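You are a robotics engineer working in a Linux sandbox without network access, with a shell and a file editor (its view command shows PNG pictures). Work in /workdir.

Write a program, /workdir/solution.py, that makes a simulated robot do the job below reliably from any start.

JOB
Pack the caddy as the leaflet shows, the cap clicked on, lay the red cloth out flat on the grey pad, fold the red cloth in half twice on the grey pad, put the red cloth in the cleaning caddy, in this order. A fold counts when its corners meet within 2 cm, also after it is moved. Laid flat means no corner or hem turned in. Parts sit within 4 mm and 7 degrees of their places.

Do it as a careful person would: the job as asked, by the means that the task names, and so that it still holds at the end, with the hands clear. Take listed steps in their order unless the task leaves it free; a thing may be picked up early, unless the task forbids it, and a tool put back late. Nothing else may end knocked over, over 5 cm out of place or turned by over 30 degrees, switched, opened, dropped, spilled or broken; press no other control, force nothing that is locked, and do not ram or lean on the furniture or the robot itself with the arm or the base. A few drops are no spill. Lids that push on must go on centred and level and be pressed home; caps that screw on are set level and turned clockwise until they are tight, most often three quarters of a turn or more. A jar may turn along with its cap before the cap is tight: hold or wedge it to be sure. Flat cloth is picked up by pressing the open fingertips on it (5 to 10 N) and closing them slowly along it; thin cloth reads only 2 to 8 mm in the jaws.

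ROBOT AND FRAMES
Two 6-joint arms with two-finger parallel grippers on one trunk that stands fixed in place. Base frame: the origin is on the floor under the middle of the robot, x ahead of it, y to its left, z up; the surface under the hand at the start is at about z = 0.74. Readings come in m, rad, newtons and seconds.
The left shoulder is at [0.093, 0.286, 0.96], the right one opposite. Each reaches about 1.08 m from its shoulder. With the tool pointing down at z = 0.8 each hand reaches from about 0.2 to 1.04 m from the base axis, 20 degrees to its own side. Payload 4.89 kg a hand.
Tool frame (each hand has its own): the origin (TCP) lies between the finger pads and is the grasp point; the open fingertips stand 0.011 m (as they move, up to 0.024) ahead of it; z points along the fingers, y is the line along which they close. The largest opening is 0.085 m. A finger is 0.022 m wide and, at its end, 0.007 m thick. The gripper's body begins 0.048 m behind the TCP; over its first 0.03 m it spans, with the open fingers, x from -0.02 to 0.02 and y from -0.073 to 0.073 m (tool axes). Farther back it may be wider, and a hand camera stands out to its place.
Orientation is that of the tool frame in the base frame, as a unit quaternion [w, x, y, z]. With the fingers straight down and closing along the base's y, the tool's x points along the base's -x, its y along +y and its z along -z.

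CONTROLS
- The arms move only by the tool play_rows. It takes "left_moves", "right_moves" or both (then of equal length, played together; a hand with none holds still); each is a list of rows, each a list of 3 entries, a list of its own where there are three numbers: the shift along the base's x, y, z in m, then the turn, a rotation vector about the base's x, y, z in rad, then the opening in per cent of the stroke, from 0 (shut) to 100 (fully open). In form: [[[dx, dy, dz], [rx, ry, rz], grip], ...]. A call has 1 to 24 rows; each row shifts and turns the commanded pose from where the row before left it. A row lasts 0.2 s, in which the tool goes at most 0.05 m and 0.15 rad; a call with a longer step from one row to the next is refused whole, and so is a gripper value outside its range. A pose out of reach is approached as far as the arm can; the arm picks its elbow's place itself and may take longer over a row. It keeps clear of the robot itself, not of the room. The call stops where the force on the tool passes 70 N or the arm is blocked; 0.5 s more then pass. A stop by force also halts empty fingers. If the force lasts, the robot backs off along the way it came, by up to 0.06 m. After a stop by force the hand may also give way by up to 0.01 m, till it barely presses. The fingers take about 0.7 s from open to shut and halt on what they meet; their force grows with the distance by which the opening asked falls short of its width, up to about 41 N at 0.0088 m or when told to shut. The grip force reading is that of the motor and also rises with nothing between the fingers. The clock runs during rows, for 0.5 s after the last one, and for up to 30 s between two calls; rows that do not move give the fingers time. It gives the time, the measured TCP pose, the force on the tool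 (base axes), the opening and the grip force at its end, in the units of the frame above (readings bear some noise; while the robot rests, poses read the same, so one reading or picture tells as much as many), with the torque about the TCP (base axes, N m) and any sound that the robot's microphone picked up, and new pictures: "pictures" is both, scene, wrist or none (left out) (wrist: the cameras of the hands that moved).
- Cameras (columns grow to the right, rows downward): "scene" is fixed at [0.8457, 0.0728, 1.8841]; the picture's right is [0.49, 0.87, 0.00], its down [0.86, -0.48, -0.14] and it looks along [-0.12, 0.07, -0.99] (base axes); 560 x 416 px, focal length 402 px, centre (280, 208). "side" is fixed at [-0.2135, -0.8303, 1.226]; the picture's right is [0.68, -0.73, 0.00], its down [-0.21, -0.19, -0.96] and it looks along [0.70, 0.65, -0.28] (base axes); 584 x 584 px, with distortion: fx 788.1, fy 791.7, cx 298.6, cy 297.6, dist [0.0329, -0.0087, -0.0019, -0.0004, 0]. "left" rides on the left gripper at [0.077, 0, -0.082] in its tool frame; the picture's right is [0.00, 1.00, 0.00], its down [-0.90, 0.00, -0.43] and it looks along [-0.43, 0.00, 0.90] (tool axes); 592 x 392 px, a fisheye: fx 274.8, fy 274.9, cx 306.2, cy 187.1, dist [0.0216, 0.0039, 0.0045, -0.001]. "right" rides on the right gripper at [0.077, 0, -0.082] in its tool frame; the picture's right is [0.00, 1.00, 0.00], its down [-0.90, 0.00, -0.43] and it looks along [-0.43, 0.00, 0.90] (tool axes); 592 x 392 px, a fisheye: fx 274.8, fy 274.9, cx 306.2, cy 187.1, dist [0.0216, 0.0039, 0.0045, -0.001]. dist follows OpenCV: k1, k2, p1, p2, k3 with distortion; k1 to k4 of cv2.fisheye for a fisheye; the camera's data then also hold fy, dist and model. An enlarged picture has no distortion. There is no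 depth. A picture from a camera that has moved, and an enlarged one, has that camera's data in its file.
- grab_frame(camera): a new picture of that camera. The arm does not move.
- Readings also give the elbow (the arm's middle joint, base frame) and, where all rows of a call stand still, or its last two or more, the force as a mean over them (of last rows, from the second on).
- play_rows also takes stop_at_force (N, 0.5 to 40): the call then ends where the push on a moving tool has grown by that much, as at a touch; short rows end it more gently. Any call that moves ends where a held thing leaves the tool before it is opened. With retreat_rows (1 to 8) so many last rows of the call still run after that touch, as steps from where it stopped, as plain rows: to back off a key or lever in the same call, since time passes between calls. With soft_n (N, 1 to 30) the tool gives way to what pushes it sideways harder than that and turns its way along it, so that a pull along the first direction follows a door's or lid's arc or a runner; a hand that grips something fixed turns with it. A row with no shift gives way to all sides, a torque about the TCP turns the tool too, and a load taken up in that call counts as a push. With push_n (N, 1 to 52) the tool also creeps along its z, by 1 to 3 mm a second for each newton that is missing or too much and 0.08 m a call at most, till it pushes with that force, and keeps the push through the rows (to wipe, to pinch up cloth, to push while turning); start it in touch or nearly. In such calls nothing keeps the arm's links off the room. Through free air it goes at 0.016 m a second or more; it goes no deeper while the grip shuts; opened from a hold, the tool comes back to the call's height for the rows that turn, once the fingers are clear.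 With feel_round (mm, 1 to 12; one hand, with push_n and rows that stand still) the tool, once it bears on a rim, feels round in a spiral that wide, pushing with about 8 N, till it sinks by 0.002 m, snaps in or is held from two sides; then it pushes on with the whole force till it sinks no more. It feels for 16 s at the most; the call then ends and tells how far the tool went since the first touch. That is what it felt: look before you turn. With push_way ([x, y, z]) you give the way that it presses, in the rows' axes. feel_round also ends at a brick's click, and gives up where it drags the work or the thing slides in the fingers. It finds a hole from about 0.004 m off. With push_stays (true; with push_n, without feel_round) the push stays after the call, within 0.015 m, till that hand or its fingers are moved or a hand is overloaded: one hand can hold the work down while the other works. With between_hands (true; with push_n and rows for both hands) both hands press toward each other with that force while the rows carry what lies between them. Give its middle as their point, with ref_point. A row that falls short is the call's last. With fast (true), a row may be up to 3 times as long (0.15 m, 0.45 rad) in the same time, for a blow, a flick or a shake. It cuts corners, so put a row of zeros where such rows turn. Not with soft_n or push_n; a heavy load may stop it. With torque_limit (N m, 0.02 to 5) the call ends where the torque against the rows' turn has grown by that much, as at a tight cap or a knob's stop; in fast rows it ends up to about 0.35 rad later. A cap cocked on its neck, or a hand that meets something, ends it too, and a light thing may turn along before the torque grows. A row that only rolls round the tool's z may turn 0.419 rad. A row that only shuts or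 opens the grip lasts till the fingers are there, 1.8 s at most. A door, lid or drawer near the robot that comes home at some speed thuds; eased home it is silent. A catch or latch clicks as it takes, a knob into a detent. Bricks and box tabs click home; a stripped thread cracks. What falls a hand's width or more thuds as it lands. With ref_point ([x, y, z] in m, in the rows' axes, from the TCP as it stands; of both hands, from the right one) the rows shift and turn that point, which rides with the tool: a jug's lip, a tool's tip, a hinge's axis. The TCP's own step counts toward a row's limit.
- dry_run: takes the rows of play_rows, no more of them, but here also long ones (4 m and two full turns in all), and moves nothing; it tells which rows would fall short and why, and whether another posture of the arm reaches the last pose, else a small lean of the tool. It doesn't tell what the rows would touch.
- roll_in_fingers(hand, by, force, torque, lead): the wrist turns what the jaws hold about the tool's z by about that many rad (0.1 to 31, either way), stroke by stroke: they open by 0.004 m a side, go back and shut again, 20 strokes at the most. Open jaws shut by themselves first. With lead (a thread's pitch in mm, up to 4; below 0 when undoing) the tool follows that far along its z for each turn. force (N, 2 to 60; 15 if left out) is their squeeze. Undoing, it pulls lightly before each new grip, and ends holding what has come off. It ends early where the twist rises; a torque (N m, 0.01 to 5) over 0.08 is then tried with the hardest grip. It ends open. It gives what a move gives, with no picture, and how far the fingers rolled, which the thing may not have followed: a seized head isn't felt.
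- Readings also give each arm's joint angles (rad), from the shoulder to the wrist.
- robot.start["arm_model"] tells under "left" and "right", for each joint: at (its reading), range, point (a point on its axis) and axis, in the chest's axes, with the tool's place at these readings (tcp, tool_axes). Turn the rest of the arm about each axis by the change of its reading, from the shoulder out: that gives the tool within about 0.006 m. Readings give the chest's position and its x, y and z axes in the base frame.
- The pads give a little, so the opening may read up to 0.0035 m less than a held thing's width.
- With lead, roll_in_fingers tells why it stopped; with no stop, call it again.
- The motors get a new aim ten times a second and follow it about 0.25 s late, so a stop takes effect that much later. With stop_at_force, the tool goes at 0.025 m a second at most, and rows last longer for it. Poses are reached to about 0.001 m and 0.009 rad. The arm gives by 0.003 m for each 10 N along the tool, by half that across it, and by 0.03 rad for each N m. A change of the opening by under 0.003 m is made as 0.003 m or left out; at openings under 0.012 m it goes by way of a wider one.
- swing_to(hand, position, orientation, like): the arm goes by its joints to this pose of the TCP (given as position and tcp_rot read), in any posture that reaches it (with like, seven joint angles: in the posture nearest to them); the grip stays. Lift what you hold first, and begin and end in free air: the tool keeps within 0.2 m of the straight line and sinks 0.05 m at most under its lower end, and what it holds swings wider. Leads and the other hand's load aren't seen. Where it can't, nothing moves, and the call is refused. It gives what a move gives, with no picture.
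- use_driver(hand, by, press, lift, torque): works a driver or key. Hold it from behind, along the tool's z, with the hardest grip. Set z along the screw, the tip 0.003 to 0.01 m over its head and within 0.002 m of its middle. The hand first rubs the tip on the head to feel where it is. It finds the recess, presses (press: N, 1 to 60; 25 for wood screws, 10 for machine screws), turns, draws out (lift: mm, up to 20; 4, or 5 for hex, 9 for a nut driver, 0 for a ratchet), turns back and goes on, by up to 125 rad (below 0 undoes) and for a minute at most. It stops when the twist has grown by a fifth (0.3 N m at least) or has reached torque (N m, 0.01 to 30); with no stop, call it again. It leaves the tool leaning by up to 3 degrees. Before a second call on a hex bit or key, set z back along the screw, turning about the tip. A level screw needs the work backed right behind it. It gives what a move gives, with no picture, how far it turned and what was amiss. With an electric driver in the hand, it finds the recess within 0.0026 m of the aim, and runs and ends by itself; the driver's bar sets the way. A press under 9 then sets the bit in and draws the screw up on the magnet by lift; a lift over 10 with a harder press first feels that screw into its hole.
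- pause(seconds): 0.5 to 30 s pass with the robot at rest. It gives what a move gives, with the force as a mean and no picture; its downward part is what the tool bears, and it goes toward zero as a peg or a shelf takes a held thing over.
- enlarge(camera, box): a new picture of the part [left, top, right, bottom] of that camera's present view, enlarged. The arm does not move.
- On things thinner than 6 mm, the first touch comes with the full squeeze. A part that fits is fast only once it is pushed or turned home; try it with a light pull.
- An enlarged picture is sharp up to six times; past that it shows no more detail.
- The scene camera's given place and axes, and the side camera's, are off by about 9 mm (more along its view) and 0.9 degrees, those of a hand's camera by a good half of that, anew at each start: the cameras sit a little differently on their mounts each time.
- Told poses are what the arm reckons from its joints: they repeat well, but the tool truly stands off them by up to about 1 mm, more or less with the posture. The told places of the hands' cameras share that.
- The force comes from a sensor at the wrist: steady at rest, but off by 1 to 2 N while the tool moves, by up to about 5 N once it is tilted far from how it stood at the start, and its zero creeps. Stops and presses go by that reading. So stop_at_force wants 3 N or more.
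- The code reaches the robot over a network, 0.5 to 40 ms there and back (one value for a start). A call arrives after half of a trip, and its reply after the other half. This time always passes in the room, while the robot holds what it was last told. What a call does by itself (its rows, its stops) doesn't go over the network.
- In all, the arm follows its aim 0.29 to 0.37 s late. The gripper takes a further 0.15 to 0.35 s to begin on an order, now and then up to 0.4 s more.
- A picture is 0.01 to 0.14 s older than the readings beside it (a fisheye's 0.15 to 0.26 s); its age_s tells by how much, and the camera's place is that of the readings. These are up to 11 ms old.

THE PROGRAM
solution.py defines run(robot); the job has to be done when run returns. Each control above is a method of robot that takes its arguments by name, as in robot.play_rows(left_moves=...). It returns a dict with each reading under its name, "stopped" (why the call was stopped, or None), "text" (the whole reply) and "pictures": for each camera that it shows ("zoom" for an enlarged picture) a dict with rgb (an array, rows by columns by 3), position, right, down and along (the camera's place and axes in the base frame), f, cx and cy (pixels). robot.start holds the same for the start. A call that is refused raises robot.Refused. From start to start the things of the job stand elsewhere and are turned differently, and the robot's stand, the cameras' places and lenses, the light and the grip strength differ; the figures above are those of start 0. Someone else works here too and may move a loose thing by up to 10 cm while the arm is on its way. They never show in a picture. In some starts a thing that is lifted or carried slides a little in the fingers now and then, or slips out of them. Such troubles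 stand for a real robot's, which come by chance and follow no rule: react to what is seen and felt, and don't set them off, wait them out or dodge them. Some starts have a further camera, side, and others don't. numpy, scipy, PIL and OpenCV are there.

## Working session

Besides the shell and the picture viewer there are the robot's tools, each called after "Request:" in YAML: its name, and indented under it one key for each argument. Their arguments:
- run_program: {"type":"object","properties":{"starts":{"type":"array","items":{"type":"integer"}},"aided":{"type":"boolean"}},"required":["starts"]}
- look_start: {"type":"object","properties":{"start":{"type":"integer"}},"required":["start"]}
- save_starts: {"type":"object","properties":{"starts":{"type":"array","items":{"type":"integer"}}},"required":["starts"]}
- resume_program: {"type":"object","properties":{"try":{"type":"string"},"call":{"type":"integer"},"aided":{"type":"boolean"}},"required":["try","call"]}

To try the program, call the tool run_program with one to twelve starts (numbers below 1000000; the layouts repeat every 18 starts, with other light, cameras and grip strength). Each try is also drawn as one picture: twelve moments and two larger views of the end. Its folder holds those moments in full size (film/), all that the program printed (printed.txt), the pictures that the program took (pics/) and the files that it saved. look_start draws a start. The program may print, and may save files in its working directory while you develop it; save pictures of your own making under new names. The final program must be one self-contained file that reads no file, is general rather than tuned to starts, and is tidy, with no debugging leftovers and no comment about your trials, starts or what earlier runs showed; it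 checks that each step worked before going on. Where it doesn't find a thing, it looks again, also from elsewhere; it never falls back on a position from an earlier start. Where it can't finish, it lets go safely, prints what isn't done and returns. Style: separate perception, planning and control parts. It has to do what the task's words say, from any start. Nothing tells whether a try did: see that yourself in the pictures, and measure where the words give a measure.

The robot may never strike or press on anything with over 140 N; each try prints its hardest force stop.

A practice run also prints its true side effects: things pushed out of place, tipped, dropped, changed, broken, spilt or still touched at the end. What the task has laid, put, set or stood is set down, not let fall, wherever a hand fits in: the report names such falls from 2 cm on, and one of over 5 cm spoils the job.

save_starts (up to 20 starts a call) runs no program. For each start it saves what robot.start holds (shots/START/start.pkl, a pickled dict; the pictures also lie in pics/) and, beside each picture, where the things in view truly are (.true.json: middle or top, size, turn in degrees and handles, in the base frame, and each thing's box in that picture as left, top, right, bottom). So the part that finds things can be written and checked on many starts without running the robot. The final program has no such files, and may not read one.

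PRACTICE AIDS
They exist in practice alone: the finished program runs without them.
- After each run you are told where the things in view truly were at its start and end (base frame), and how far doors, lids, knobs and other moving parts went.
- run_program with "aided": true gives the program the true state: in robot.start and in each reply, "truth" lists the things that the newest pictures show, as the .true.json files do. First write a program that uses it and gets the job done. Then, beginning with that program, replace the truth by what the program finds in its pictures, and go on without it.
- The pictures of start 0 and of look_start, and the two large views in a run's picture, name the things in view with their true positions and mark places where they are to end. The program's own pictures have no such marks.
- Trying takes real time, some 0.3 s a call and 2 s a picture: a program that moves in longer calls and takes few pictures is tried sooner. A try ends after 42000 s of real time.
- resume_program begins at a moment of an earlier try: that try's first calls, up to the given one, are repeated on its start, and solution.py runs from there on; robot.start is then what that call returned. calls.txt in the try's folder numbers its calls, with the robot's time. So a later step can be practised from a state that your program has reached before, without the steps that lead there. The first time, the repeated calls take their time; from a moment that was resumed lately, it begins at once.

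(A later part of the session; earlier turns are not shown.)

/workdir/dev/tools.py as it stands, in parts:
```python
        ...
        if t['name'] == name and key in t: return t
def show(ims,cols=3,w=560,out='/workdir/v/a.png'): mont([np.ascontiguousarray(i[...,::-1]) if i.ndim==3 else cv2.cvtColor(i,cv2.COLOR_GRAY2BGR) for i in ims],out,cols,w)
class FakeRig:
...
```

```bash
cd /workdir; for s in 0 3 4 5 8 10; do echo == $s; grep -E "SHEET|QUAD|PLAN|HUNG|PINCHED|TROUBLE|pairs|Error|Trouble|CORNERS" runs/027_start$s/log.txt | cut -c1-250; done
cat > dev/grid.py <<'E'
import sys,glob,cv2,numpy as np
# grid.py run pattern size starts...
run,pat,w=sys.argv[1],sys.argv[2],int(sys.argv[3]); rows=[]
for s in sys.argv[4:]:
    ims=[]
    for f in sorted(glob.glob(f'/workdir/runs/{run}_start{s}/{pat}')):
        im=cv2.resize(cv2.imread(f),(w,w),interpolation=cv2.INTER_AREA); cv2.putText(im,s+' '+f.split('/')[-1][:-4],(3,w-5),0,0.45,(0,255,255),1); ims.append(im)
    rows.append(ims)
n=min(max(map(len,rows)),max(1,2000//w)); out=[]
for ims in rows:
    for i in range(0,len(ims),n):
        r=ims[i:i+n]; out.append(np.hstack(r+[np.zeros((w,w,3),np.uint8)]*(n-len(r))))
cv2.imwrite('/workdir/v/a.png',np.vstack(out))
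E
python3 dev/grid.py 027 'sheet*.png' 280 3 5 8
```

```text
== 0
SHEET 1 r0 area 0.203 true 0.21 [[757, 362, 745], [829, 303, 746], [745, 141, 745], [738, 300, 745]] hems ['133/92'] t68 real 100
  QUAD [[796, 122], [859, 326], [766, 373], [697, 161]] len [213. 105. 222. 107.] blunt [11. 40.  6. 53.] dents [35. 34. 40. 41.] bulge 11
  PLAN cost 1.4 way [-1.  0. -0.] FLIP l [0.779 0.327 0.742] yaw 2.36 lean 0.00 draw 16 -> [0.615 0.157 0.746] swing 0.05 lean 0.00 r [0.78  0.171 0.742] yaw 3.14 lean 0.09 draw -21 -> [0.624 0.002 0.746] swing 0.05 lean 0.00
  PINCHED ['l gap 4.8 gf 41', 'r gap 2.4 gf 41']
  HUNG span 0.211 l gap 5.1 gf 41 corner0 in tool [-36. -13. -11.] r gap 2.4 gf 41 corner2 in tool [-66.  24.  59.] [array([ 0.5, -1.8,  0.1]), array([-0.9,  2.6,  0.8])]
SHEET 3 r1 area 0.225 true 0.26 [[596, 224, 741], [661, 170, 745], [573, 19, 740], [649, 110, 745]] hems ['62/49'] t130 real 448
  QUAD [[697, 21], [680, 197], [596, 233], [594, -63]] len [177.  92. 297. 133.] blunt [28. 12.  9. 23.] dents [24. 13. 13. 25.] bulge 7
  PLAN cost 1.7 way [-1.  0. -0.]  l [0.616 0.178 0.746] yaw 0.00 lean 0.00 draw -21 -> [0.625 0.157 0.746] swing -0.02 lean 0.00 r [0.63  0.004 0.746] yaw 2.36 lean 0.00 draw -15 -> [ 0.636 -0.018  0.746] swing -0.02 lean 0.00
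  PINCHED ['l gap 6.9 gf 17', 'r gap 2.4 gf 41']
  HUNG span 0.232 l gap 6.9 gf 18 corner0 in tool [28. 11. -0.] r gap 2.4 gf 41 corner2 in tool [19. 88. 26.] [array([ 0.4, -1.5,  1.1]), array([-0.2,  2.4,  0. ])]
SHEET 5 r2 area 0.562 true 0.57 [[587, 201, 751], [818, 128, 745], [675, -115, 747], [672, 64, 745]] hems ['270/228', '158/88', '131/75', '84/46'] t184 real 757
  QUAD [[712, -129], [842, 118], [594, 222], [600, -56]] len [280. 269. 279. 134.] blunt [32. 20. 15. 16.] dents [22. 14. 21. 23.] bulge 10
  PLAN cost 0.4 way [-1.  0. -0.] FLIP l [0.707 0.127 0.746] yaw -0.43 lean 0.18 draw -13 -> [0.545 0.083 0.746] swing -0.47 lean 0.18 r [0.751 0.04  0.746] yaw 1.22 lean 0.18 draw 15 -> [ 0.545 -0.014  0.746] swing -0.47 lean 0.18
  PINCHED ['l gap 2.1 gf 41', 'r gap 2.1 gf 41']
  HUNG span 0.106 l gap 2.1 gf 41 corner1 in tool [-65.  -5.  65.] r gap 2.1 gf 41 corner1 in tool [-55.  14.  71.] [array([ 0.7, -1.2, -0.2]), array([-0.4,  3.2, -0.1])]
  HUNG span 0.000 l gap 42.0 gf 0 corner0 in tool [-15.  47.  36.] r gap 42.3 gf 0 corner2 in tool [ -1. -28.  48.] [array([0.6, 0.6, 0.3]), array([-0.1,  0.6, -0.3])]
SHEET 8 draped area 0.385 true 0.46 [[606, 108, 752], [582, 46, 538], [582, -44, 738], [789, 44, 745]] hems ['184/160', '150/132'] t236 real 971
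  QUAD [[773, -11], [776, 100], [596, 185], [593, -119]] len [111. 199. 304. 210.] blunt [26. 30. 16. 21.] dents [25. 25. 12. 23.] bulge 13
SHEET 9 r3 area 0.750 true 0.77 [[769, 113, 758], [565, -13, 727], [775, -77, 746], [939, 13, 745]] hems ['225/183', '219/181', '140/117'] t266 real 1042
  QUAD [[945, 12], [756, 188], [527, 4], [757, -149]] len [259. 294. 275. 248.] blunt [ 8. 32. 67. 19.] dents [24. 39. 39. 17.] bulge 11
  PLAN cost 0.2 way [-1.  0. -0.] FLIP l [0.896 0.011 0.746] yaw -2.35 lean 0.27 draw -2 -> [0.554 0.136 0.746] swing 0.85 lean 0.00 r [ 0.775 -0.093  0.746] yaw 0.64 lean 0.09 draw 1 -> [ 0.554 -0.024  0.746] swing 0.85 lean 0.00
  PINCHED ['l gap 2.1 gf 41', 'r gap 2.7 gf 41']
  HUNG span 0.162 l gap 2.1 gf 41 corner3 in tool [25.  7. 24.] r gap 2.4 gf 40 corner2 in tool [-9.  0.  0.] [array([-0.6, -1.6, -1. ]), array([-0.4,  2.9, -0.3])]
  HUNG span 0.000 l gap 42.0 gf 0 corner3 in tool [ 30.  27. 130.] r gap 42.3 gf 0 corner2 in tool [ 10. -41. 118.] [array([-0.2,  1.1,  0.1]), array([-0.2,  0.5, -0.7])]
SHEET 12 draped area 0.582 true 0.64 [[764, 159, 756], [763, -111, 745], [596, -38, 665], [581, 168, 653]] hems ['256/252', '175/153', '181/149', '103/82'] t326 real 1280
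  QUAD [[794, -112], [790, 159], [595, 170], [594, -88]] len [271. 195. 258. 201.] blunt [23. 15.  2.  1.] dents [24. 16.  1. 21.] bulge 14
SHEET 13 r4 area 0.902 true 0.9 [[912, 158, 745], [903, -108, 745], [639, -54, 745], [624, 159, 745]] hems ['319/291', '252/235', '224/186', '159/102', '58/40'] t355 real 1366
  QUAD [[925, -133], [920, 156], [622, 161], [629, -89]] len [288. 298. 250. 299.] blunt [21.  7.  4.  1.] dents [16.  7.  3. 15.] bulge 3
== 3
SHEET 1 r0 area 0.229 true 0.24 [[730, 343, 741], [803, 286, 745], [703, 123, 745], [709, 281, 741]] hems ['211/134', '126/95'] t67 real 105
  QUAD [[750, 80], [813, 267], [758, 405], [666, 183]] len [198. 149. 240. 133.] blunt [25. 15. 39. 24.] dents [25. 15. 34. 20.] bulge 5
  PLAN cost 0.4 way [-1. -0. -0.]  l [0.733 0.234 0.742] yaw 4.21 lean 0.18 draw 12 -> [0.64  0.055 0.746] swing -0.13 lean 0.18 r [0.744 0.149 0.742] yaw -3.91 lean 0.18 draw -13 -> [ 0.641 -0.03   0.746] swing -0.13 lean 0.18
  PINCHED ['l gap 2.1 gf 33', 'r gap 2.3 gf 34']
  HUNG span 0.171 l gap 2.1 gf 34 corner3 in tool [ 10. -31.  14.] r gap 2.3 gf 34 corner2 in tool [51. 41. 11.] [array([-1.4, -1.4, -0.7]), array([0.8, 2.9, 0.2])]
TROUBLE stopped in row 1 (right hand): the held thing left the tool; the commanded pose is now the measured one
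SHEET 3 r1 area 0.666 true 0.68 [[879, 117, 745], [853, -72, 746], [665, -146, 745], [647, 121, 745]] hems ['247/232', '156/141', '163/127', '165/126', '67/58'] t129 real 383
  QUAD [[849, -94], [890, 116], [634, 127], [597, -147]] len [213. 256. 277. 258.] blunt [14.  9.  2. 44.] dents [16.  9. 26. 25.] bulge 14
  PLAN cost 0.0 way [-1. -0. -0.]  l [0.85  0.089 0.746] yaw -0.02 lean 0.09 draw 0 -> [0.575 0.086 0.746] swing 1.62 lean 0.00 r [0.665 0.097 0.746] yaw -0.02 lean 0.09 draw -0 -> [ 0.576 -0.099  0.746] swing 1.62 lean 0.00
  PINCHED ['l gap 2.3 gf 7', 'r gap 2.3 gf 4']
  HUNG span 0.189 l gap 2.3 gf 8 corner0 in tool [-25.  14.  10.] r gap 2.3 gf 4 corner3 in tool [ 23.  48. -11.] [array([-0.7, -2. , -0.4]), array([-0.2,  2.1,  0.3])]
  HUNG span 0.000 l gap 42.1 gf 0 corner0 in tool [-22. -12. 100.] r gap 42.1 gf 0 corner3 in tool [73. -2. 81.] [array([-0.3, -0.7, -0.2]), array([ 0.1, -0.1,  0.1])]
SHEET 6 draped area 0.671 true 0.73 [[587, 111, 683], [826, 103, 745], [831, -108, 752], [579, -174, 702]] hems ['248/236', '231/217', '215/169', '125/112'] t185 real 635
  QUAD [[822, -123], [828, 105], [597, 113], [599, -175]] len [227. 231. 289. 228.] blunt [0. 3. 1. 3.] dents [ 2.  2.  2. 10.] bulge 11
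SHEET 7 r2 area 0.985 true 0.98 [[635, 87, 746], [927, 76, 745], [921, -216, 744], [632, -193, 757]] hems ['296/283', '281/277', '295/276', '293/271'] t217 real 734
  QUAD [[926, -220], [931, 76], [635, 90], [630, -196]] len [296. 297. 286. 297.] blunt [6. 3. 4. 7.] dents [3. 3. 5. 6.] bulge 2
  PLAN cost 0.0 way [1. 0. 0.]  l [0.783 0.066 0.746] yaw 1.55 lean 0.00 draw -0 -> [0.843 0.104 0.75 ] swing 0.02 lean 0.00 r [ 0.778 -0.191  0.746] yaw -1.59 lean 0.00 draw 0 -> [ 0.844 -0.154  0.75 ] swing 0.02 lean 0.00
  PINCHED ['l gap 2.8 gf 8', 'r gap 2.8 gf 5']
  CORNERS down t256 0.5 [[709, 122, 749], [733, 101, 745], [714, -177, 749], [713, -164, 758]]
SHEET 8 fold1 area 0.510 true 0.52 [[709, 122, 748], [733, 102, 745], [714, -177, 749], [712, -164, 758]] hems ['296/281', '306/271', '148/137', '91/63'] t269 real 916
  QUAD [[859, -171], [856, 122], [708, 128], [709, -179]] len [294. 148. 307. 150.] blunt [1. 1. 5. 7.] dents [3. 4. 6. 5.] bulge 3
pairs 01 31 12 280 23 16 30 286 02 299 13 267
  PLAN cost 1.0 way [ 0. -1.  0.]  l [ 0.84  -0.025  0.746] yaw -3.13 lean 0.00 draw 0 -> [ 0.839 -0.087  0.75 ] swing -0.01 lean 0.09 r [ 0.726 -0.026  0.746] yaw 0.01 lean 0.36 draw 0 -> [ 0.724 -0.087  0.75 ] swing -0.01 lean 0.45
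  PINCHED ['l gap 2.8 gf 6', 'r gap 2.8 gf 5']
  CORNERS down t310 0.29 [[707, 45, 748], [813, 86, 745], [764, 26, 745], [711, 38, 745]]
SHEET 9 fold2 area 0.303 true 0.3 [[708, 44, 746], [813, 87, 745], [764, 26, 745], [711, 39, 745]] hems ['142/124', '165/109', '62/37'] t326 real 1111
  QUAD [[846, -98], [907, 92], [709, 52], [705, -96]] len [200. 202. 148. 141.] blunt [ 5. 36.  8.  2.] dents [22. 23.  9.  4.] bulge 13
pairs 01 113 12 78 23 55 30 6 02 59 13 113
  PLAN cost 0.0 way [ 0. -1. -0.]  r [ 0.776 -0.046  0.746] yaw -0.02 lean 0.00 draw 21 -> [ 0.741 -0.369  0.75 ] swing 0.02 lean 0.00
  PINCHED ['r gap 2.3 gf 10']
  HUNG span 0.000 l gap 21.6 gf 0 corner1 in tool [-325. -644.  277.] r gap 2.3 gf 11 corner0 in tool [61. -3. 93.] [array([ 0.2, -0.4,  0.3]), array([-0.4, -0.1, -0.6])]
SHEET 11 stowed area 0.260 true 0.28 [[672, -272, 751], [783, -162, 751], [783, -154, 745], [727, -281, 752]] hems ['126/109'] t359 real 1278
  QUAD [[768, -395], [839, -167], [709, -170], [656, -381]] len [239. 130. 217. 113.] blunt [22. 23. 33. 28.] dents [18. 27. 33. 20.] bulge 14
pairs 01 156 12 10 23 139 30 56 02 162 13 132
== 4
SHEET 1 r0 area 0.156 true 0.16 [[771, 365, 745], [838, 308, 743], [728, 152, 745], [765, 315, 785]] hems [] t66 real 99
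  QUAD [[808, 134], [852, 341], [785, 360], [734, 143]] len [212.  70. 223.  75.] blunt [28. 11.  1.  6.] dents [24. 11. 16. 24.] bulge 11
  PLAN cost 2.9 way [-1.  0. -0.]  l [0.775 0.297 0.743] yaw -0.79 lean 0.27 draw -16 -> [0.615 0.134 0.747] swing 0.08 lean 0.27 r [0.774 0.189 0.743] yaw 3.14 lean 0.18 draw -21 -> [0.624 0.026 0.747] swing 0.08 lean 0.00
  PINCHED ['l gap 4.0 gf 24', 'r gap 4.8 gf 3']
  HUNG span 0.137 l gap 4.0 gf 23 corner3 in tool [ -3.  -2. -10.] r gap 3.2 gf 24 corner2 in tool [-32.  22.  33.] [array([ 1.4, -1.6, -0.2]), array([-1.2, -0.1,  0.5])]
TROUBLE stopped in row 1 (right hand): the held thing left the tool; the commanded pose is now the measured one
SHEET 3 r1 area 0.216 true 0.23 [[647, 229, 762], [723, 153, 745], [593, -24, 745], [624, 137, 760]] hems ['146/74'] t130 real 487
  QUAD [[639, -46], [725, 164], [650, 244], [574, -14]] len [228. 110. 269.  73.] blunt [ 2.  5. 15. 21.] dents [ 8.  8. 30. 24.] bulge 9
  PLAN cost 1.7 way [-1.  0. -0.]  l [0.644 0.189 0.747] yaw 2.36 lean 0.00 draw 16 -> [0.616 0.17  0.747] swing 0.09 lean 0.00 r [ 0.648 -0.001  0.747] yaw 2.36 lean 0.00 draw -16 -> [ 0.636 -0.019  0.747] swing 0.09 lean 0.00
  PINCHED ['l gap 7.2 gf 9', 'r gap 2.0 gf 24']
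  HUNG span 0.230 l gap 6.4 gf 6 corner0 in tool [-23.  -1.  -3.] r gap 2.0 gf 24 corner2 in tool [-29.  81.  83.] [array([ 1.5, -1.9, -0.5]), array([-1.2, -0.2, -0.7])]
SHEET 5 r2 area 0.465 true 0.51 [[608, 232, 741], [768, 190, 745], [667, -58, 745], [640, 34, 745]] hems ['154/134', '104/89'] t185 real 775
  QUAD [[749, -73], [772, 186], [589, 223], [602, -44]] len [259. 187. 268. 150.] blunt [46.  3.  6.  2.] dents [33. 21. 13. 32.] bulge 22
  PLAN cost 0.6 way [-1.  0. -0.] FLIP l [0.74  0.161 0.747] yaw -1.62 lean 0.18 draw -1 -> [0.625 0.121 0.747] swing 0.07 lean 0.18 r [0.732 0.072 0.747] yaw 1.42 lean 0.27 draw 2 -> [0.624 0.031 0.747] swing 0.07 lean 0.27
  PINCHED ['l gap 1.6 gf 24', 'r gap 2.3 gf 7']
TROUBLE the cloth has slipped from the fingers
SHEET 6 r3 area 0.235 true 0.25 [[783, 85, 745], [757, 184, 750], [681, 68, 778], [804, 70, 746]] hems ['80/57', '143/49'] t248 real 1055
  QUAD [[861, 28], [726, 225], [644, 148], [706, -101]] len [238. 113. 256. 201.] blunt [ 13.  27.   4. 144.] dents [77. 18. 76. 69.] bulge 12
  PLAN cost 1.4 way [-1.  0. -0.] FLIP l [0.705 0.16  0.747] yaw 1.57 lean 0.00 draw -14 -> [0.636 0.163 0.747] swing -0.73 lean 0.00 r [0.806 0.015 0.747] yaw 1.57 lean 0.00 draw 14 -> [ 0.615 -0.012  0.747] swing -0.73 lean 0.00
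  PINCHED ['l gap 2.0 gf 3', 'r gap 3.6 gf 24']
  HUNG span 0.251 l gap 2.3 gf 3 corner1 in tool [-15.  14.  65.] r gap 3.6 gf 24 corner0 in tool [ -2. -20.  70.] [array([ 0.8, -2.5, -0.2]), array([-0.9,  1.5,  0.1])]
SHEET 8 r4 area 0.391 true 0.4 [[731, -59, 745], [721, 210, 741], [708, 113, 745], [699, -41, 747]] hems ['271/74'] t299 real 1314
  QUAD [[728, -60], [766, 167], [647, 238], [589, -88]] len [229. 138. 331. 142.] blunt [ 1. 30. 26. 17.] dents [26. 30. 14. 10.] bulge 14
== 5
SHEET 1 r0 area 0.231 true 0.24 [[782, 296, 741], [850, 235, 748], [751, 74, 745], [760, 241, 743]] hems ['189/131'] t64 real 101
  QUAD [[836, 64], [853, 284], [729, 307], [736, 69]] len [221. 126. 238. 100.] blunt [25. 24. 53. 19.] dents [19. 48. 51. 24.] bulge 17
  PLAN cost 0.0 way [-1.  0. -0.]  l [0.783 0.197 0.742] yaw 4.04 lean 0.00 draw 16 -> [0.686 0.02  0.746] swing -0.17 lean 0.00 r [0.788 0.091 0.742] yaw -4.65 lean 0.09 draw 2 -> [ 0.673 -0.085  0.746] swing -0.17 lean 0.09
  PINCHED ['l gap 2.4 gf 41', 'r gap 2.4 gf 41']
  HUNG span 0.177 l gap 2.4 gf 41 corner3 in tool [ 13. -10.  10.] r gap 2.4 gf 41 corner2 in tool [67.  3. 24.] [array([ 0.4, -1.2,  0.7]), array([-0.4,  2.4, -0.3])]
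SHEET 3 r1 area 0.523 true 0.53 [[699, 137, 741], [885, 17, 748], [684, -187, 745], [670, 85, 746]] hems ['291/270', '288/245', '132/92', '61/36'] t121 real 393
  QUAD [[688, -203], [899, 23], [706, 145], [605, -62]] len [309. 229. 230. 163.] blunt [16. 15.  9. 40.] dents [12. 24. 35. 35.] bulge 6
  PLAN cost 0.0 way [-1.  0. -0.] FLIP l [0.849 0.02  0.746] yaw 0.88 lean 0.00 draw 2 -> [0.602 0.043 0.746] swing 0.77 lean 0.00 r [ 0.68  -0.15   0.746] yaw 0.61 lean 0.00 draw 4 -> [ 0.599 -0.197  0.746] swing 0.77 lean 0.00
  PINCHED ['l gap 2.4 gf 41', 'r gap 2.4 gf 10']
  HUNG span 0.236 l gap 2.4 gf 40 corner1 in tool [-22. -15.   9.] r gap 2.4 gf 9 corner2 in tool [24. -8. 14.] [array([ 0.4,  0.3, -0.3]), array([ 0.3,  0.3, -0.8])]
  HUNG span 0.000 l gap 42.0 gf 0 corner1 in tool [-22. -38. 130.] r gap 42.0 gf 0 corner2 in tool [ 22. -28. 130.] [array([-0.2, -0.2, -0.3]), array([-0.1, -1. , -0.6])]
SHEET 6 draped area 0.676 true 0.71 [[843, 74, 747], [639, 66, 653], [626, -224, 654], [843, -219, 751]] hems ['297/284', '291/264', '205/195', '204/173'] t179 real 629
  QUAD [[842, -219], [847, 71], [642, 67], [642, -223]] len [290. 205. 289. 200.] blunt [2. 2. 0. 0.] dents [3. 3. 0. 1.] bulge 5
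SHEET 7 r2 area 1.002 true 0.98 [[972, 62, 748], [677, 51, 745], [683, -242, 745], [979, -232, 749]] hems ['302/289', '300/285', '300/280', '295/274'] t210 real 718
  QUAD [[977, -231], [975, 60], [678, 52], [680, -245]] len [291. 297. 297. 297.] blunt [2. 0. 1. 4.] dents [2. 2. 3. 3.] bulge 5
  PLAN cost 0.3 way [-0. -1.  0.]  l [ 0.696 -0.096  0.746] yaw -3.11 lean 0.09 draw 0 -> [ 0.699 -0.137  0.75 ] swing -0.04 lean 0.00 r [ 0.959 -0.087  0.746] yaw 0.04 lean 0.27 draw -0 -> [ 0.961 -0.138  0.75 ] swing -0.04 lean 0.18
  PINCHED ['l gap 2.4 gf 41', 'r gap 2.4 gf 41']
  CORNERS down t254 0.5 [[979, -5, 746], [683, -4, 745], [677, -10, 745], [974, -5, 745]]
SHEET 8 fold1 area 0.515 true 0.51 [[979, -5, 746], [683, -4, 745], [677, -9, 745], [974, -5, 745]] hems ['310/291', '296/276', '149/137', '151/121'] t270 real 928
  QUAD [[978, -153], [982, -5], [677, -2], [681, -151]] len [148. 306. 149. 297.] blunt [2. 2. 9. 3.] dents [2. 6. 6. 2.] bulge 2
pairs 01 296 12 8 23 297 30 5 02 302 13 291
  PLAN cost 0.1 way [-1.  0.  0.]  l [ 0.829 -0.02   0.746] yaw -1.57 lean 0.09 draw 0 -> [ 0.768 -0.018  0.75 ] swing -0.00 lean 0.09 r [ 0.83  -0.135  0.746] yaw -4.71 lean 0.09 draw -0 -> [ 0.768 -0.133  0.75 ] swing -0.00 lean 0.09
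  PINCHED ['l gap 2.4 gf 41', 'r gap 2.4 gf 41']
  CORNERS down t308 0.28 [[899, -7, 745], [901, -14, 747], [896, -52, 745], [927, -49, 745]]
SHEET 9 fold2 area 0.279 true 0.29 [[896, -13, 750], [900, -16, 750], [898, -52, 745], [927, -55, 745]] hems ['148/124', '130/104', '90/48', '93/28'] t322 real 1147
  QUAD [[896, -172], [939, -19], [751, 0], [747, -145]] len [159. 189. 144. 151.] blunt [ 7. 38.  4. 10.] dents [29. 30.  7.  8.] bulge 6
pairs 01 5 12 36 23 29 30 52 02 39 13 48
  PLAN cost 1.5 way [0. 1. 0.]  r [ 0.8   -0.074  0.746] yaw 1.54 lean 0.00 draw -21 -> [ 0.789 -0.373  0.751] swing -1.55 lean 0.00
  PINCHED ['r gap 2.9 gf 41']
  HUNG span 0.000 l gap 22.4 gf 0 corner2 in tool [-335. -948.  243.] r gap 2.4 gf 41 corner0 in tool [-20. -15. 111.] [array([0.1, 0. , 0.3]), array([ 0. , -0.4, -0.2])]
SHEET 11 stowed area 0.214 true 0.23 [[843, -451, 760], [805, -460, 747], [781, -485, 747], [786, -489, 747]] hems [] t354 real 1317
  QUAD [[808, -513], [859, -395], [730, -333], [671, -465]] len [129. 144. 145. 146.] blunt [20.  4. 10. 20.] dents [16.  7. 15. 15.] bulge 8
pairs 01 41 12 35 23 6 30 70 02 72 13 35
== 8
SHEET 1 r0 area 0.241 true 0.25 [[737, 321, 741], [808, 281, 748], [702, 123, 745], [725, 290, 743]] hems ['229/131', '94/50'] t67 real 99
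  QUAD [[747, 77], [830, 249], [766, 376], [661, 192]] len [191. 142. 212. 144.] blunt [25. 23. 26. 27.] dents [20. 21. 25. 25.] bulge 6
  PLAN cost 0.2 way [-1. -0. -0.]  l [0.746 0.247 0.742] yaw 4.01 lean 0.09 draw 14 -> [0.645 0.056 0.746] swing -0.04 lean 0.09 r [0.75  0.144 0.742] yaw -3.88 lean 0.18 draw -15 -> [ 0.645 -0.047  0.746] swing -0.04 lean 0.18
  PINCHED ['l gap 3.2 gf 4', 'r gap 2.5 gf 11']
  HUNG span 0.195 l gap 2.1 gf 34 corner3 in tool [ -4. -23.  18.] r gap 2.5 gf 12 corner2 in tool [27. 23. 34.] [array([ 0.4, -3.3,  0.1]), array([-0.2,  2. , -0.1])]
SHEET 3 r1 area 0.656 true 0.66 [[878, 108, 745], [848, -100, 748], [695, -131, 745], [595, 115, 745]] hems ['291/261', '175/135'] t131 real 405
  QUAD [[841, -122], [891, 108], [604, 125], [635, -117]] len [235. 288. 244. 207.] blunt [10. 11.  5. 15.] dents [18. 10. 11. 15.] bulge 18
  PLAN cost 0.0 way [-1. -0. -0.]  l [0.858 0.081 0.746] yaw 3.06 lean 0.00 draw 1 -> [0.543 0.09  0.746] swing 1.62 lean 0.00 r [0.625 0.088 0.746] yaw 0.21 lean 0.00 draw -5 -> [ 0.548 -0.143  0.746] swing 1.62 lean 0.00
  PINCHED ['l gap 2.9 gf 5', 'r gap 2.5 gf 8']
  HUNG span 0.231 l gap 2.9 gf 5 corner0 in tool [18. -9. 13.] r gap 2.9 gf 8 corner3 in tool [30.  9. 14.] [array([-0.1, -0.1,  0.5]), array([ 0.2, -0.6, -0.1])]
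  HUNG span 0.000 l gap 42.0 gf 0 corner0 in tool [ 23.  41. 130.] r gap 42.0 gf 0 corner3 in tool [ 44. -35. 128.] [array([-0.3, -0.4,  0.4]), array([0.2, 0.4, 0.3])]
SHEET 6 draped area 0.669 true 0.72 [[584, 112, 654], [792, 112, 745], [796, -178, 745], [588, -177, 655]] hems ['291/271', '291/270', '199/194', '198/173'] t190 real 641
  QUAD [[797, -179], [796, 114], [597, 115], [597, -177]] len [294. 198. 291. 200.] blunt [3. 4. 1. 1.] dents [3. 3. 0. 2.] bulge 2
SHEET 7 r2 area 1.010 true 1.0 [[628, 112, 745], [923, 110, 745], [927, -180, 745], [631, -183, 745]] hems ['300/287', '299/286', '295/275', '292/270'] t220 real 735
  QUAD [[928, -181], [925, 113], [626, 116], [630, -181]] len [294. 299. 297. 298.] blunt [2. 3. 4. 3.] dents [2. 4. 3. 2.] bulge 2
  PLAN cost 0.0 way [ 0. -1.  0.]  l [ 0.645 -0.033  0.746] yaw -0.00 lean 0.00 draw 0 -> [ 0.649 -0.086  0.75 ] swing 0.01 lean 0.00 r [ 0.909 -0.034  0.746] yaw -0.00 lean 0.09 draw -0 -> [ 0.913 -0.086  0.75 ] swing 0.01 lean 0.09
  PINCHED ['l gap 2.9 gf 6', 'r gap 2.9 gf 8']
  CORNERS down t258 0.49 [[632, 47, 746], [925, 47, 747], [931, 42, 746], [634, 45, 745]]
SHEET 8 fold1 area 0.514 true 0.52 [[619, 14, 747], [911, 46, 747], [917, 44, 746], [621, 14, 745]] hems ['306/289', '301/281', '150/143', '144/118'] t271 real 927
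  QUAD [[931, -98], [917, 50], [619, 18], [634, -131]] len [148. 300. 150. 299.] blunt [0. 5. 3. 2.] dents [3. 4. 2. 1.] bulge 2
pairs 01 294 12 6 23 298 30 3 02 300 13 292
  PLAN cost 0.1 way [1. 0. 0.]  l [0.77  0.017 0.746] yaw -1.47 lean 0.09 draw 0 -> [0.843 0.034 0.75 ] swing -0.10 lean 0.09 r [ 0.781 -0.097  0.746] yaw 1.67 lean 0.09 draw 0 -> [ 0.843 -0.082  0.75 ] swing -0.10 lean 0.09
  PINCHED ['l gap 4.4 gf 34', 'r gap 3.6 gf 34']
  CORNERS down t307 0.25 [[711, 49, 747], [727, 49, 745], [713, 48, 745], [711, 45, 745]]
SHEET 9 fold2 area 0.262 true 0.26 [[754, 55, 746], [768, 54, 745], [754, 54, 745], [752, 51, 746]] hems ['153/146', '148/141', '154/141', '150/133'] t322 real 1164
  QUAD [[893, -100], [905, 49], [753, 60], [742, -91]] len [149. 153. 151. 151.] blunt [3. 1. 4. 4.] dents [2. 3. 3. 3.] bulge 2
pairs 01 14 12 14 23 4 30 4 02 1 13 16
  PLAN cost 1.5 way [ 0. -1. -0.]  r [ 0.848 -0.021  0.746] yaw 1.49 lean 0.00 draw 21 -> [ 0.741 -0.368  0.751] swing -1.49 lean 0.00
  PINCHED ['r gap 3.6 gf 33']
  HUNG span 0.000 l gap 21.7 gf 0 corner0 in tool [-366. -706.  178.] r gap 3.2 gf 33 corner0 in tool [-74.  48.  81.] [array([ 0.5, -0.8,  0.6]), array([0.5, 0.2, 0.4])]
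SHEET 11 stowed area 0.230 true 0.24 [[816, -271, 750], [819, -280, 747], [822, -276, 747], [806, -250, 748]] hems ['124/93', '139/92', '139/53', '100/48'] t356 real 1367
  QUAD [[816, -395], [823, -247], [667, -264], [680, -397]] len [149. 157. 134. 136.] blunt [ 1. 16.  6.  9.] dents [13. 12.  6. 11.] bulge 5
pairs 01 10 12 5 23 31 30 23 02 8 13 33
== 10
SHEET 1 r0 area 0.242 true 0.24 [[811, 343, 742], [863, 288, 743], [719, 168, 745], [787, 323, 743]] hems ['192/130', '143/50'] t69 real 101
  QUAD [[865, 230], [877, 383], [723, 282], [725, 103]] len [153. 184. 179. 189.] blunt [25. 27.  5. 36.] dents [25. 20. 15. 26.] bulge 4
  PLAN cost 0.6 way [-1. -0. -0.]  l [0.784 0.27  0.741] yaw 3.68 lean 0.18 draw 14 -> [0.635 0.107 0.745] swing 0.29 lean 0.18 r [0.758 0.196 0.741] yaw -4.68 lean 0.27 draw -7 -> [0.631 0.029 0.745] swing 0.29 lean 0.27
  PINCHED ['l gap 2.1 gf 44', 'r gap 3.1 gf 5']
  HUNG span 0.129 l gap 2.1 gf 44 corner3 in tool [ 28. -13.  10.] r gap 2.3 gf 44 corner2 in tool [47. 58. -8.] [array([ 0.1, -1.8,  0.1]), array([-0.5,  2. , -0.4])]
SHEET 3 r1 area 0.654 true 0.65 [[878, 153, 745], [833, -4, 745], [631, -101, 745], [602, 173, 745]] hems ['281/268', '284/256', '238/222', '144/99'] t132 real 426
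  QUAD [[854, 13], [879, 160], [596, 173], [592, -116]] len [149. 283. 289. 292.] blunt [ 3.  6.  5. 41.] dents [ 5.  6. 26. 25.] bulge 11
  PLAN cost 0.0 way [-1. -0. -0.]  l [0.844 0.128 0.745] yaw -0.14 lean 0.00 draw -2 -> [0.554 0.135 0.745] swing 1.63 lean 0.00 r [0.628 0.144 0.745] yaw -0.13 lean 0.00 draw 2 -> [ 0.552 -0.081  0.745] swing 1.63 lean 0.00
  PINCHED ['l gap 2.1 gf 44', 'r gap 2.9 gf 5']
  HUNG span 0.232 l gap 2.1 gf 44 corner0 in tool [-26.   8.  17.] r gap 2.9 gf 5 corner3 in tool [34. 10. 12.] [array([-0.4, -1.6,  0.3]), array([-0.6,  2.2,  0.3])]
  HUNG span 0.000 l gap 42.1 gf 0 corner0 in tool [-31. -30. 119.] r gap 41.6 gf 0 corner3 in tool [ 27. -35. 121.] [array([ 0.1,  0.1, -0.1]), array([-0.3,  0.2,  0. ])]
SHEET 6 draped area 0.710 true 0.76 [[585, 171, 665], [803, 162, 745], [801, -130, 746], [586, -119, 661]] hems ['295/280', '293/272', '214/193', '208/186'] t192 real 694
  QUAD [[803, -129], [803, 165], [590, 170], [593, -123]] len [293. 213. 293. 209.] blunt [2. 3. 1. 0.] dents [3. 2. 0. 1.] bulge 2
SHEET 7 r2 area 1.005 true 0.99 [[631, 167, 745], [927, 159, 745], [925, -133, 746], [629, -127, 745]] hems ['301/289', '296/284', '298/275', '295/272'] t224 real 788
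  QUAD [[927, -130], [926, 162], [629, 170], [630, -127]] len [293. 297. 297. 297.] blunt [0. 3. 3. 1.] dents [3. 3. 2. 1.] bulge 2
  PLAN cost 0.0 way [1. 0. 0.]  l [0.778 0.149 0.745] yaw 1.57 lean 0.00 draw -0 -> [0.841 0.156 0.749] swing 0.00 lean 0.00 r [ 0.778 -0.112  0.745] yaw -1.57 lean 0.00 draw 0 -> [ 0.842 -0.105  0.749] swing 0.00 lean 0.00
  PINCHED ['l gap 2.9 gf 11', 'r gap 2.9 gf 7']
  CORNERS down t262 0.51 [[707, 174, 746], [708, 166, 745], [712, -128, 745], [710, -122, 747]]
SHEET 8 fold1 area 0.512 true 0.53 [[707, 174, 746], [708, 166, 745], [712, -128, 745], [709, -122, 747]] hems ['305/297', '295/273', '151/139', '148/122'] t275 real 973
  QUAD [[858, -120], [854, 176], [705, 176], [709, -127]] len [296. 149. 303. 149.] blunt [0. 2. 2. 3.] dents [3. 2. 3. 3.] bulge 3
pairs 01 8 12 294 23 7 30 296 02 302 13 288
  PLAN cost 1.0 way [-0.  1.  0.]  l [0.724 0.025 0.745] yaw 0.02 lean 0.36 draw -0 -> [0.722 0.087 0.749] swing -0.02 lean 0.45 r [0.839 0.027 0.745] yaw 3.17 lean 0.00 draw 0 -> [0.837 0.088 0.749] swing -0.02 lean 0.09
  PINCHED ['l gap 2.9 gf 4', 'r gap 2.9 gf 4']
  CORNERS down t318 0.29 [[719, -35, 753], [866, 1, 745], [796, -84, 745], [712, -48, 749]]
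SHEET 9 fold2 area 0.298 true 0.3 [[718, -36, 752], [866, 1, 745], [797, -84, 745], [711, -50, 748]] hems ['206/142', '150/133', '64/30'] t334 real 1174
  QUAD [[904, -33], [839, 102], [703, 98], [716, -99]] len [150. 136. 198. 199.] blunt [ 2.  0.  5. 50.] dents [ 7.  4. 37. 38.] bulge 12
pairs 01 153 12 109 23 93 30 16 02 93 13 163
  PLAN cost 0.0 way [-0.  1.  0.]  r [0.772 0.049 0.745] yaw 0.03 lean 0.00 draw -21 -> [ 0.74  -0.272  0.751] swing -0.02 lean 0.00
  PINCHED ['r gap 2.9 gf 44']
  HUNG span 0.000 l gap 22.1 gf 0 corner1 in tool [-280. -760.  279.] r gap 2.9 gf 44 corner0 in tool [83. 19. 69.] [array([ 0.3, -0.1,  0.3]), array([-0.3,  1. ,  0. ])]
SHEET 11 stowed area 0.246 true 0.25 [[644, -340, 748], [765, -258, 747], [810, -311, 747], [668, -368, 747]] hems ['126/82'] t369 real 1325
  QUAD [[846, -410], [837, -278], [693, -235], [637, -357]] len [132. 151. 134. 216.] blunt [24. 30.  8. 20.] dents [26. 25. 15. 16.] bulge 11
pairs 01 146 12 70 23 153 30 37 02 169 13 147
```

View /workdir/v/a.png

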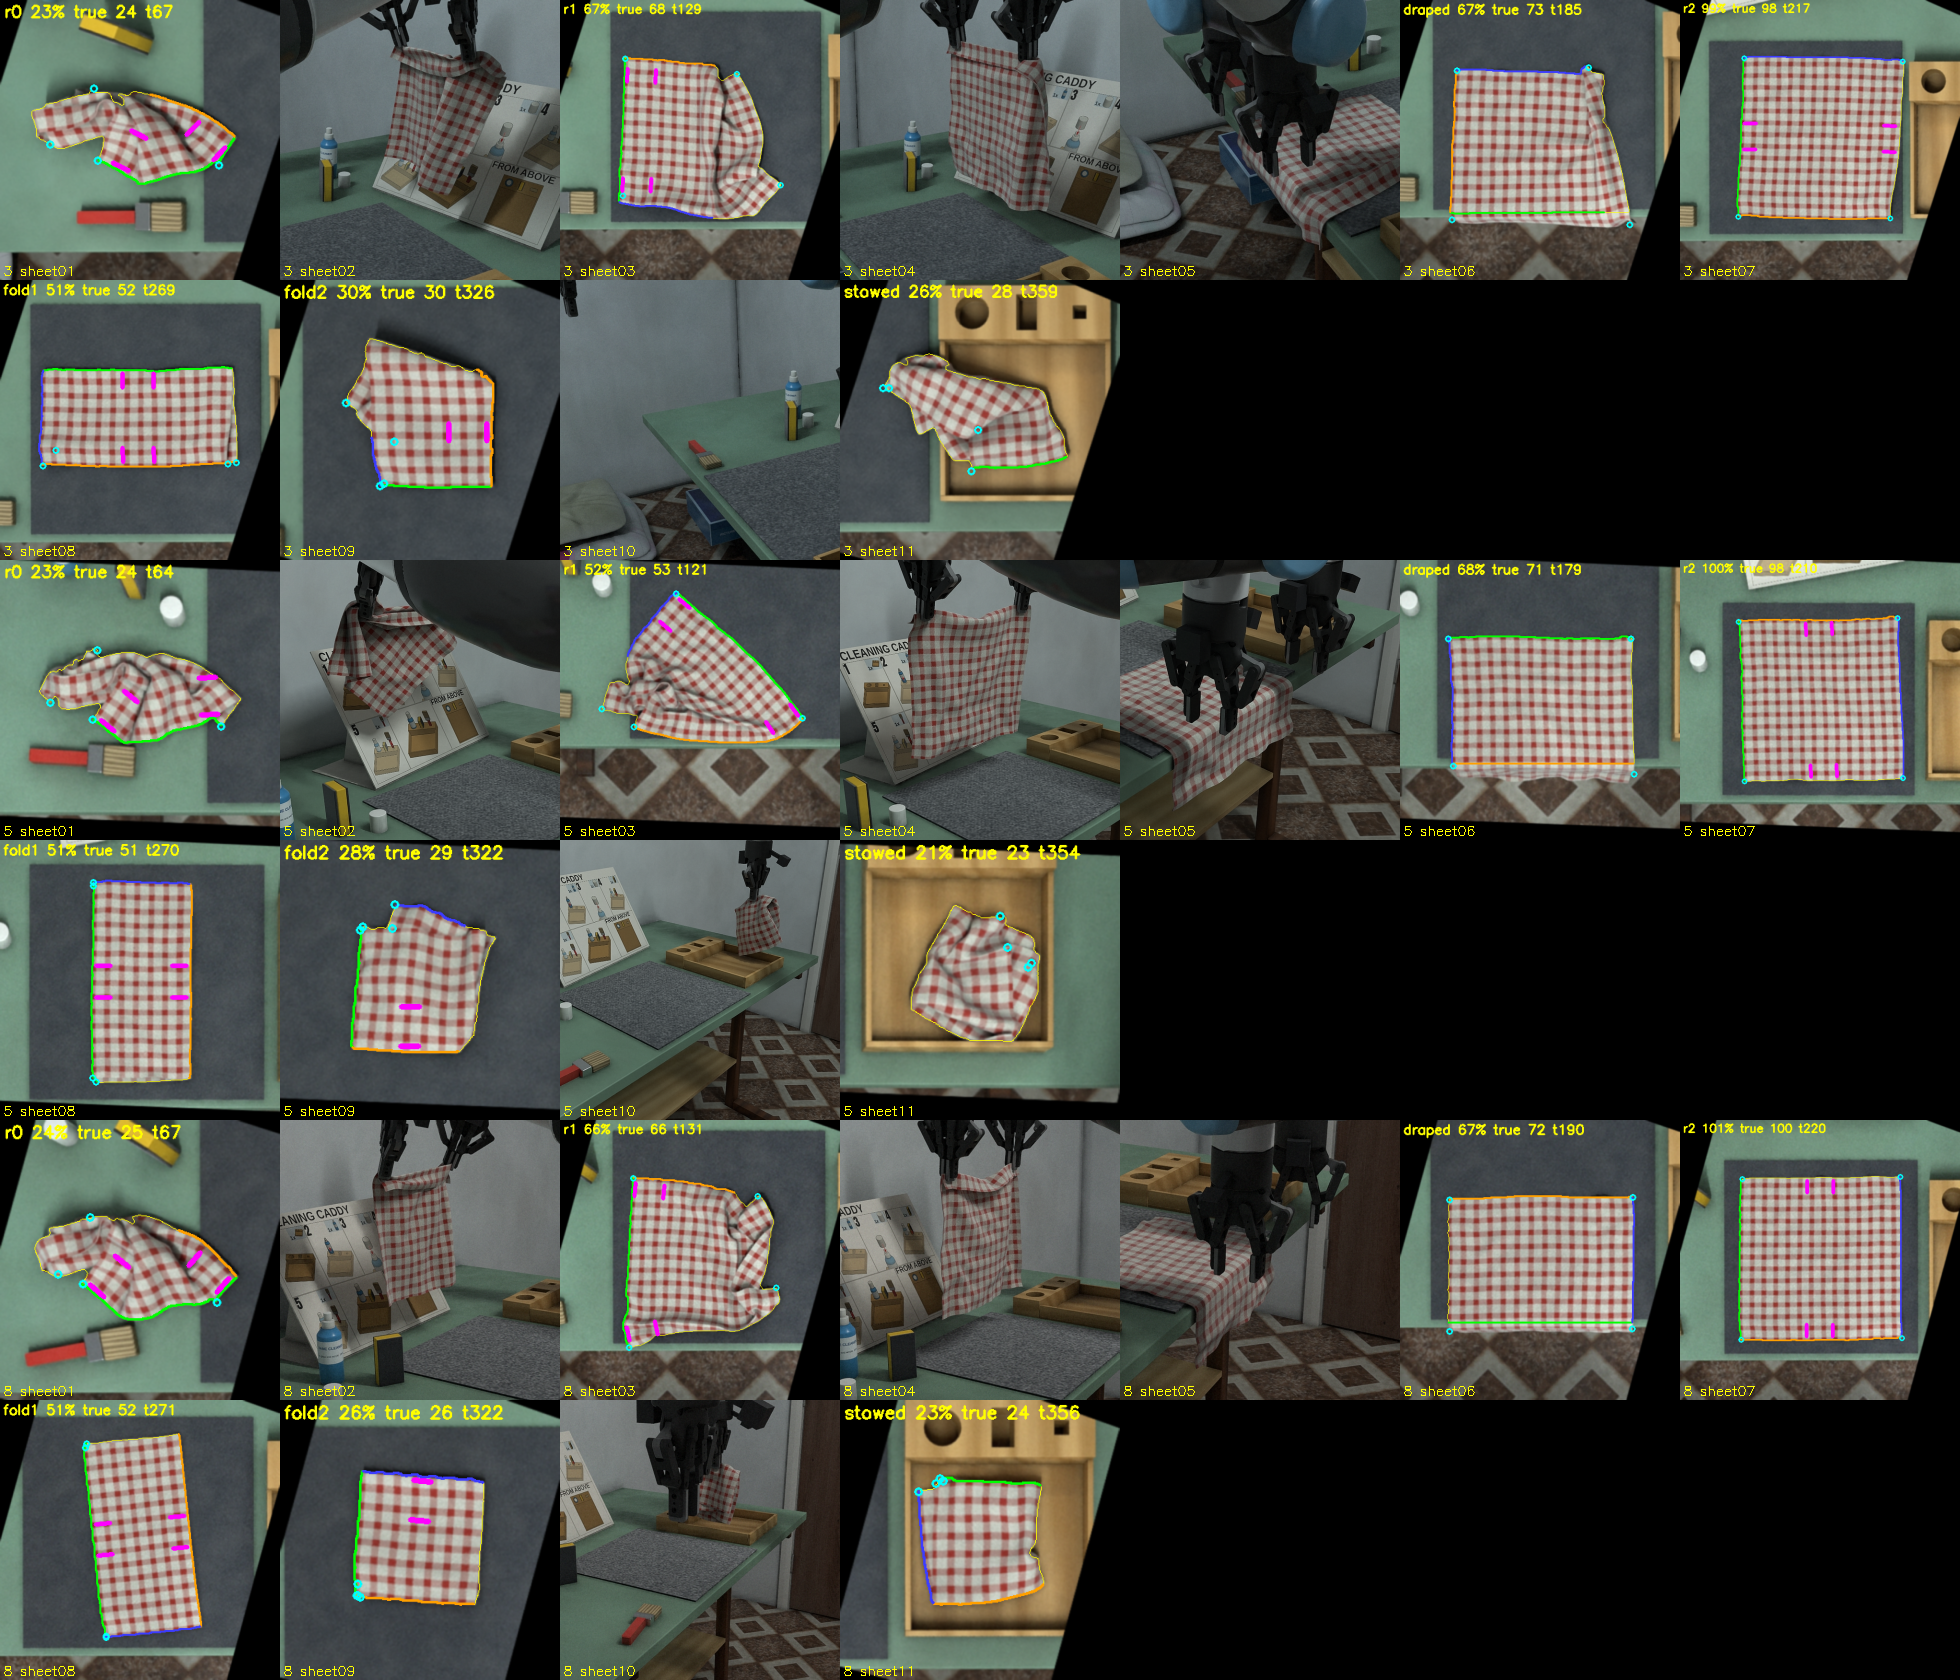

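```bash
cd /workdir; for s in 5 8 10; do grep CHECKPOINT runs/027_start$s/log.txt; done; awk '{print}' runs/027_start5/calls.txt | sed -n '108,135p' | cut -c1-120; grep -A22 "SHEET 8" runs/027_start8/log.txt | cut -c1-220 | tail -18; grep -B3 -A8 "CORNERS down t258" runs/027_start8/log.txt | cut -c1-250
```

```text
CHECKPOINT begin t 63.9 pics 12 real 96
CHECKPOINT spread t 209.9 pics 32 real 718
CHECKPOINT flat t 209.9 pics 32 real 718
CHECKPOINT fold1 t 270.4 pics 35 real 928
CHECKPOINT folded t 322.1 pics 38 real 1147
CHECKPOINT begin t 66.7 pics 13 real 96
CHECKPOINT spread t 220.2 pics 33 real 735
CHECKPOINT flat t 220.2 pics 33 real 735
CHECKPOINT fold1 t 271.4 pics 36 real 927
CHECKPOINT folded t 322.0 pics 39 real 1164
CHECKPOINT begin t 68.7 pics 13 real 97
CHECKPOINT spread t 223.9 pics 33 real 788
CHECKPOINT flat t 223.9 pics 33 real 788
CHECKPOINT fold1 t 274.9 pics 36 real 973
CHECKPOINT folded t 333.9 pics 39 real 1174
108 210.5 s enlarge
109 210.6 s enlarge
110 215.8 s play_rows
111 221.3 s play_rows
112 223.2 s play_rows
113 225.3 s play_rows
114 227.1 s play_rows
115 229.2 s play_rows
116 231.0 s play_rows
117 242.7 s play_rows
118 244.1 s play_rows
119 249.6 s play_rows
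120 252.5 s play_rows
121 253.5 s pause
122 253.5 s grab_frame
123 254.7 s play_rows
124 257.6 s play_rows
125 263.1 s play_rows
126 265.3 s play_rows
127 269.4 s play_rows
128 270.4 s pause
129 270.4 s grab_frame
130 270.9 s enlarge
131 271.0 s enlarge
132 275.8 s play_rows
133 280.2 s play_rows
134 282.3 s play_rows
135 284.1 s play_rows
    t277.5 18  r [ 0.7809 -0.1     0.8074] gap 41.6 gf 0 F [1.  0.5 0.4]  
    t281.8 17  l [0.7695 0.0185 0.8085] gap 41.6 gf 0 F [ 0.3 -0.7  0.3]  
    t283.9 4 {'stop_at_force': 5.0} l [0.7699 0.0196 0.7721] gap 41.6 gf 0 F [0.2 0.  0.8]  
    t285.7 6 {'push_n': 7.0} l [0.7701 0.0198 0.7696] gap 42.0 gf 1 F [-0.2  0.2  7.6]  
  press left F 7.6 off 8 z 0.7481
    t287.8 4 {'stop_at_force': 5.0} r [ 0.7811 -0.0997  0.7728] gap 41.6 gf 0 F [0.9 0.4 0.9]  
    t289.6 6 {'push_n': 7.0} r [ 0.7809 -0.1     0.7684] gap 42.0 gf 1 F [-0.5 -0.4  7.4]  
  press right F 7.4 off 23 z 0.7469
    t295.5 13  l [0.7699 0.0189 0.7719] gap 4.4 gf 34 F [ 1.1 -0.6  5. ] r [ 0.7818 -0.0992  0.7704] gap 3.6 gf 34 F [-0.1 -0.7  6.6]  
    t297.8 4  l [0.7693 0.0192 0.7862] gap 4.4 gf 34 F [-0.1 -0.5  0.3] r [ 0.7812 -0.0996  0.784 ] gap 3.6 gf 34 F [1.  0.6 0.2]  
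  PINCHED ['l gap 4.4 gf 34', 'r gap 3.6 gf 34']
    t304.1 31  l [0.7623 0.036  0.8483] gap 4.4 gf 33 F [ 0.4 -0.6  0.7] r [ 0.7633 -0.0834  0.8497] gap 3.6 gf 34 F [0.9 0.1 0.2]  
    t306.1 31  l [0.8442 0.0363 0.7788] gap 4.7 gf 34 F [-0.1 -0.4  7.3] r [ 0.8435 -0.0836  0.7767] gap 4.0 gf 34 F [ 0.3 -0.3  2.1]  
  CORNERS down t307 0.25 [[711, 49, 747], [727, 49, 745], [713, 48, 745], [711, 45, 745]]
    t310.0 1  l [0.8444 0.0367 0.7806] gap 22.4 gf 0 F [1.3 0.1 0.3] r [ 0.8436 -0.0836  0.7755] gap 22.0 gf 0 F [0.7 0.3 0.8]  
    t312.1 7  l [0.8871 0.0354 0.8033] gap 21.7 gf 0 F [ 0.6 -0.9 -0.2] r [ 0.8885 -0.0841  0.8107] gap 22.0 gf 0 F [ 1.   0.7 -0.2]  
    t316.5 18  l [0.4492 0.4989 1.052 ] gap 21.7 gf 0 F [ 0.8 -0.6  0.2]  
    t320.9 18  r [ 0.4508 -0.4992  1.049 ] gap 22.0 gf 0 F [1.1 0.  0.3]  
  PINCHED ['l gap 2.9 gf 6', 'r gap 2.9 gf 8']
    t255.2 31  l [ 0.6488 -0.0062  0.848 ] gap 2.9 gf 6 F [0.  0.2 0.3] r [ 0.9103 -0.0055  0.8498] gap 2.9 gf 9 F [0.  0.1 0.7]  
    t257.2 31  l [ 0.6483 -0.0874  0.7747] gap 2.9 gf 6 F [0.  0.6 0.7] r [ 0.9113 -0.0864  0.7754] gap 2.9 gf 8 F [0.9 0.  0.5]  
  CORNERS down t258 0.49 [[632, 47, 746], [925, 47, 747], [931, 42, 746], [634, 45, 745]]
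    t259.8 1  l [ 0.6482 -0.0871  0.7747] gap 21.7 gf 0 F [-0.2  0.6  0.2] r [ 0.9114 -0.0865  0.7751] gap 21.7 gf 0 F [1.  0.2 0.3]  
    t261.8 7  l [ 0.6499 -0.1313  0.8098] gap 21.7 gf 0 F [ 0.2 -0.2  0.3] r [ 0.9109 -0.1311  0.8109] gap 21.7 gf 0 F [0.6 0.2 0.1]  
    t266.3 19  l [0.4499 0.4998 1.0497] gap 21.7 gf 0 F [ 0.2 -0.7  0.3]  
    t270.4 17  r [ 0.4494 -0.4992  1.0483] gap 21.7 gf 0 F [1.1 0.7 0.1]  
overview caddy err [ 1.7  0.2 -0.5] yaw 0.2/-90.0 heap (array([ 0.7692, -0.0373,  0.77  ]), array([0.148 , 0.0736, 0.03  ]))
SHEET 8 fold1 area 0.514 true 0.52 [[619, 14, 747], [911, 46, 747], [917, 44, 746], [621, 14, 745]] hems ['306/289', '301/281', '150/143', '144/118'] t271 real 927
  QUAD [[931, -98], [917, 50], [619, 18], [634, -131]] len [148. 300. 150. 299.] blunt [0. 5. 3. 2.] dents [3. 4. 2. 1.] bulge 2
pairs 01 294 12 6 23 298 30 3 02 300 13 292
```

```bash
cd /workdir; python3 dev/grid.py 027 'sheet*.png' 250 0 4 10
```

```text
(no output)
```

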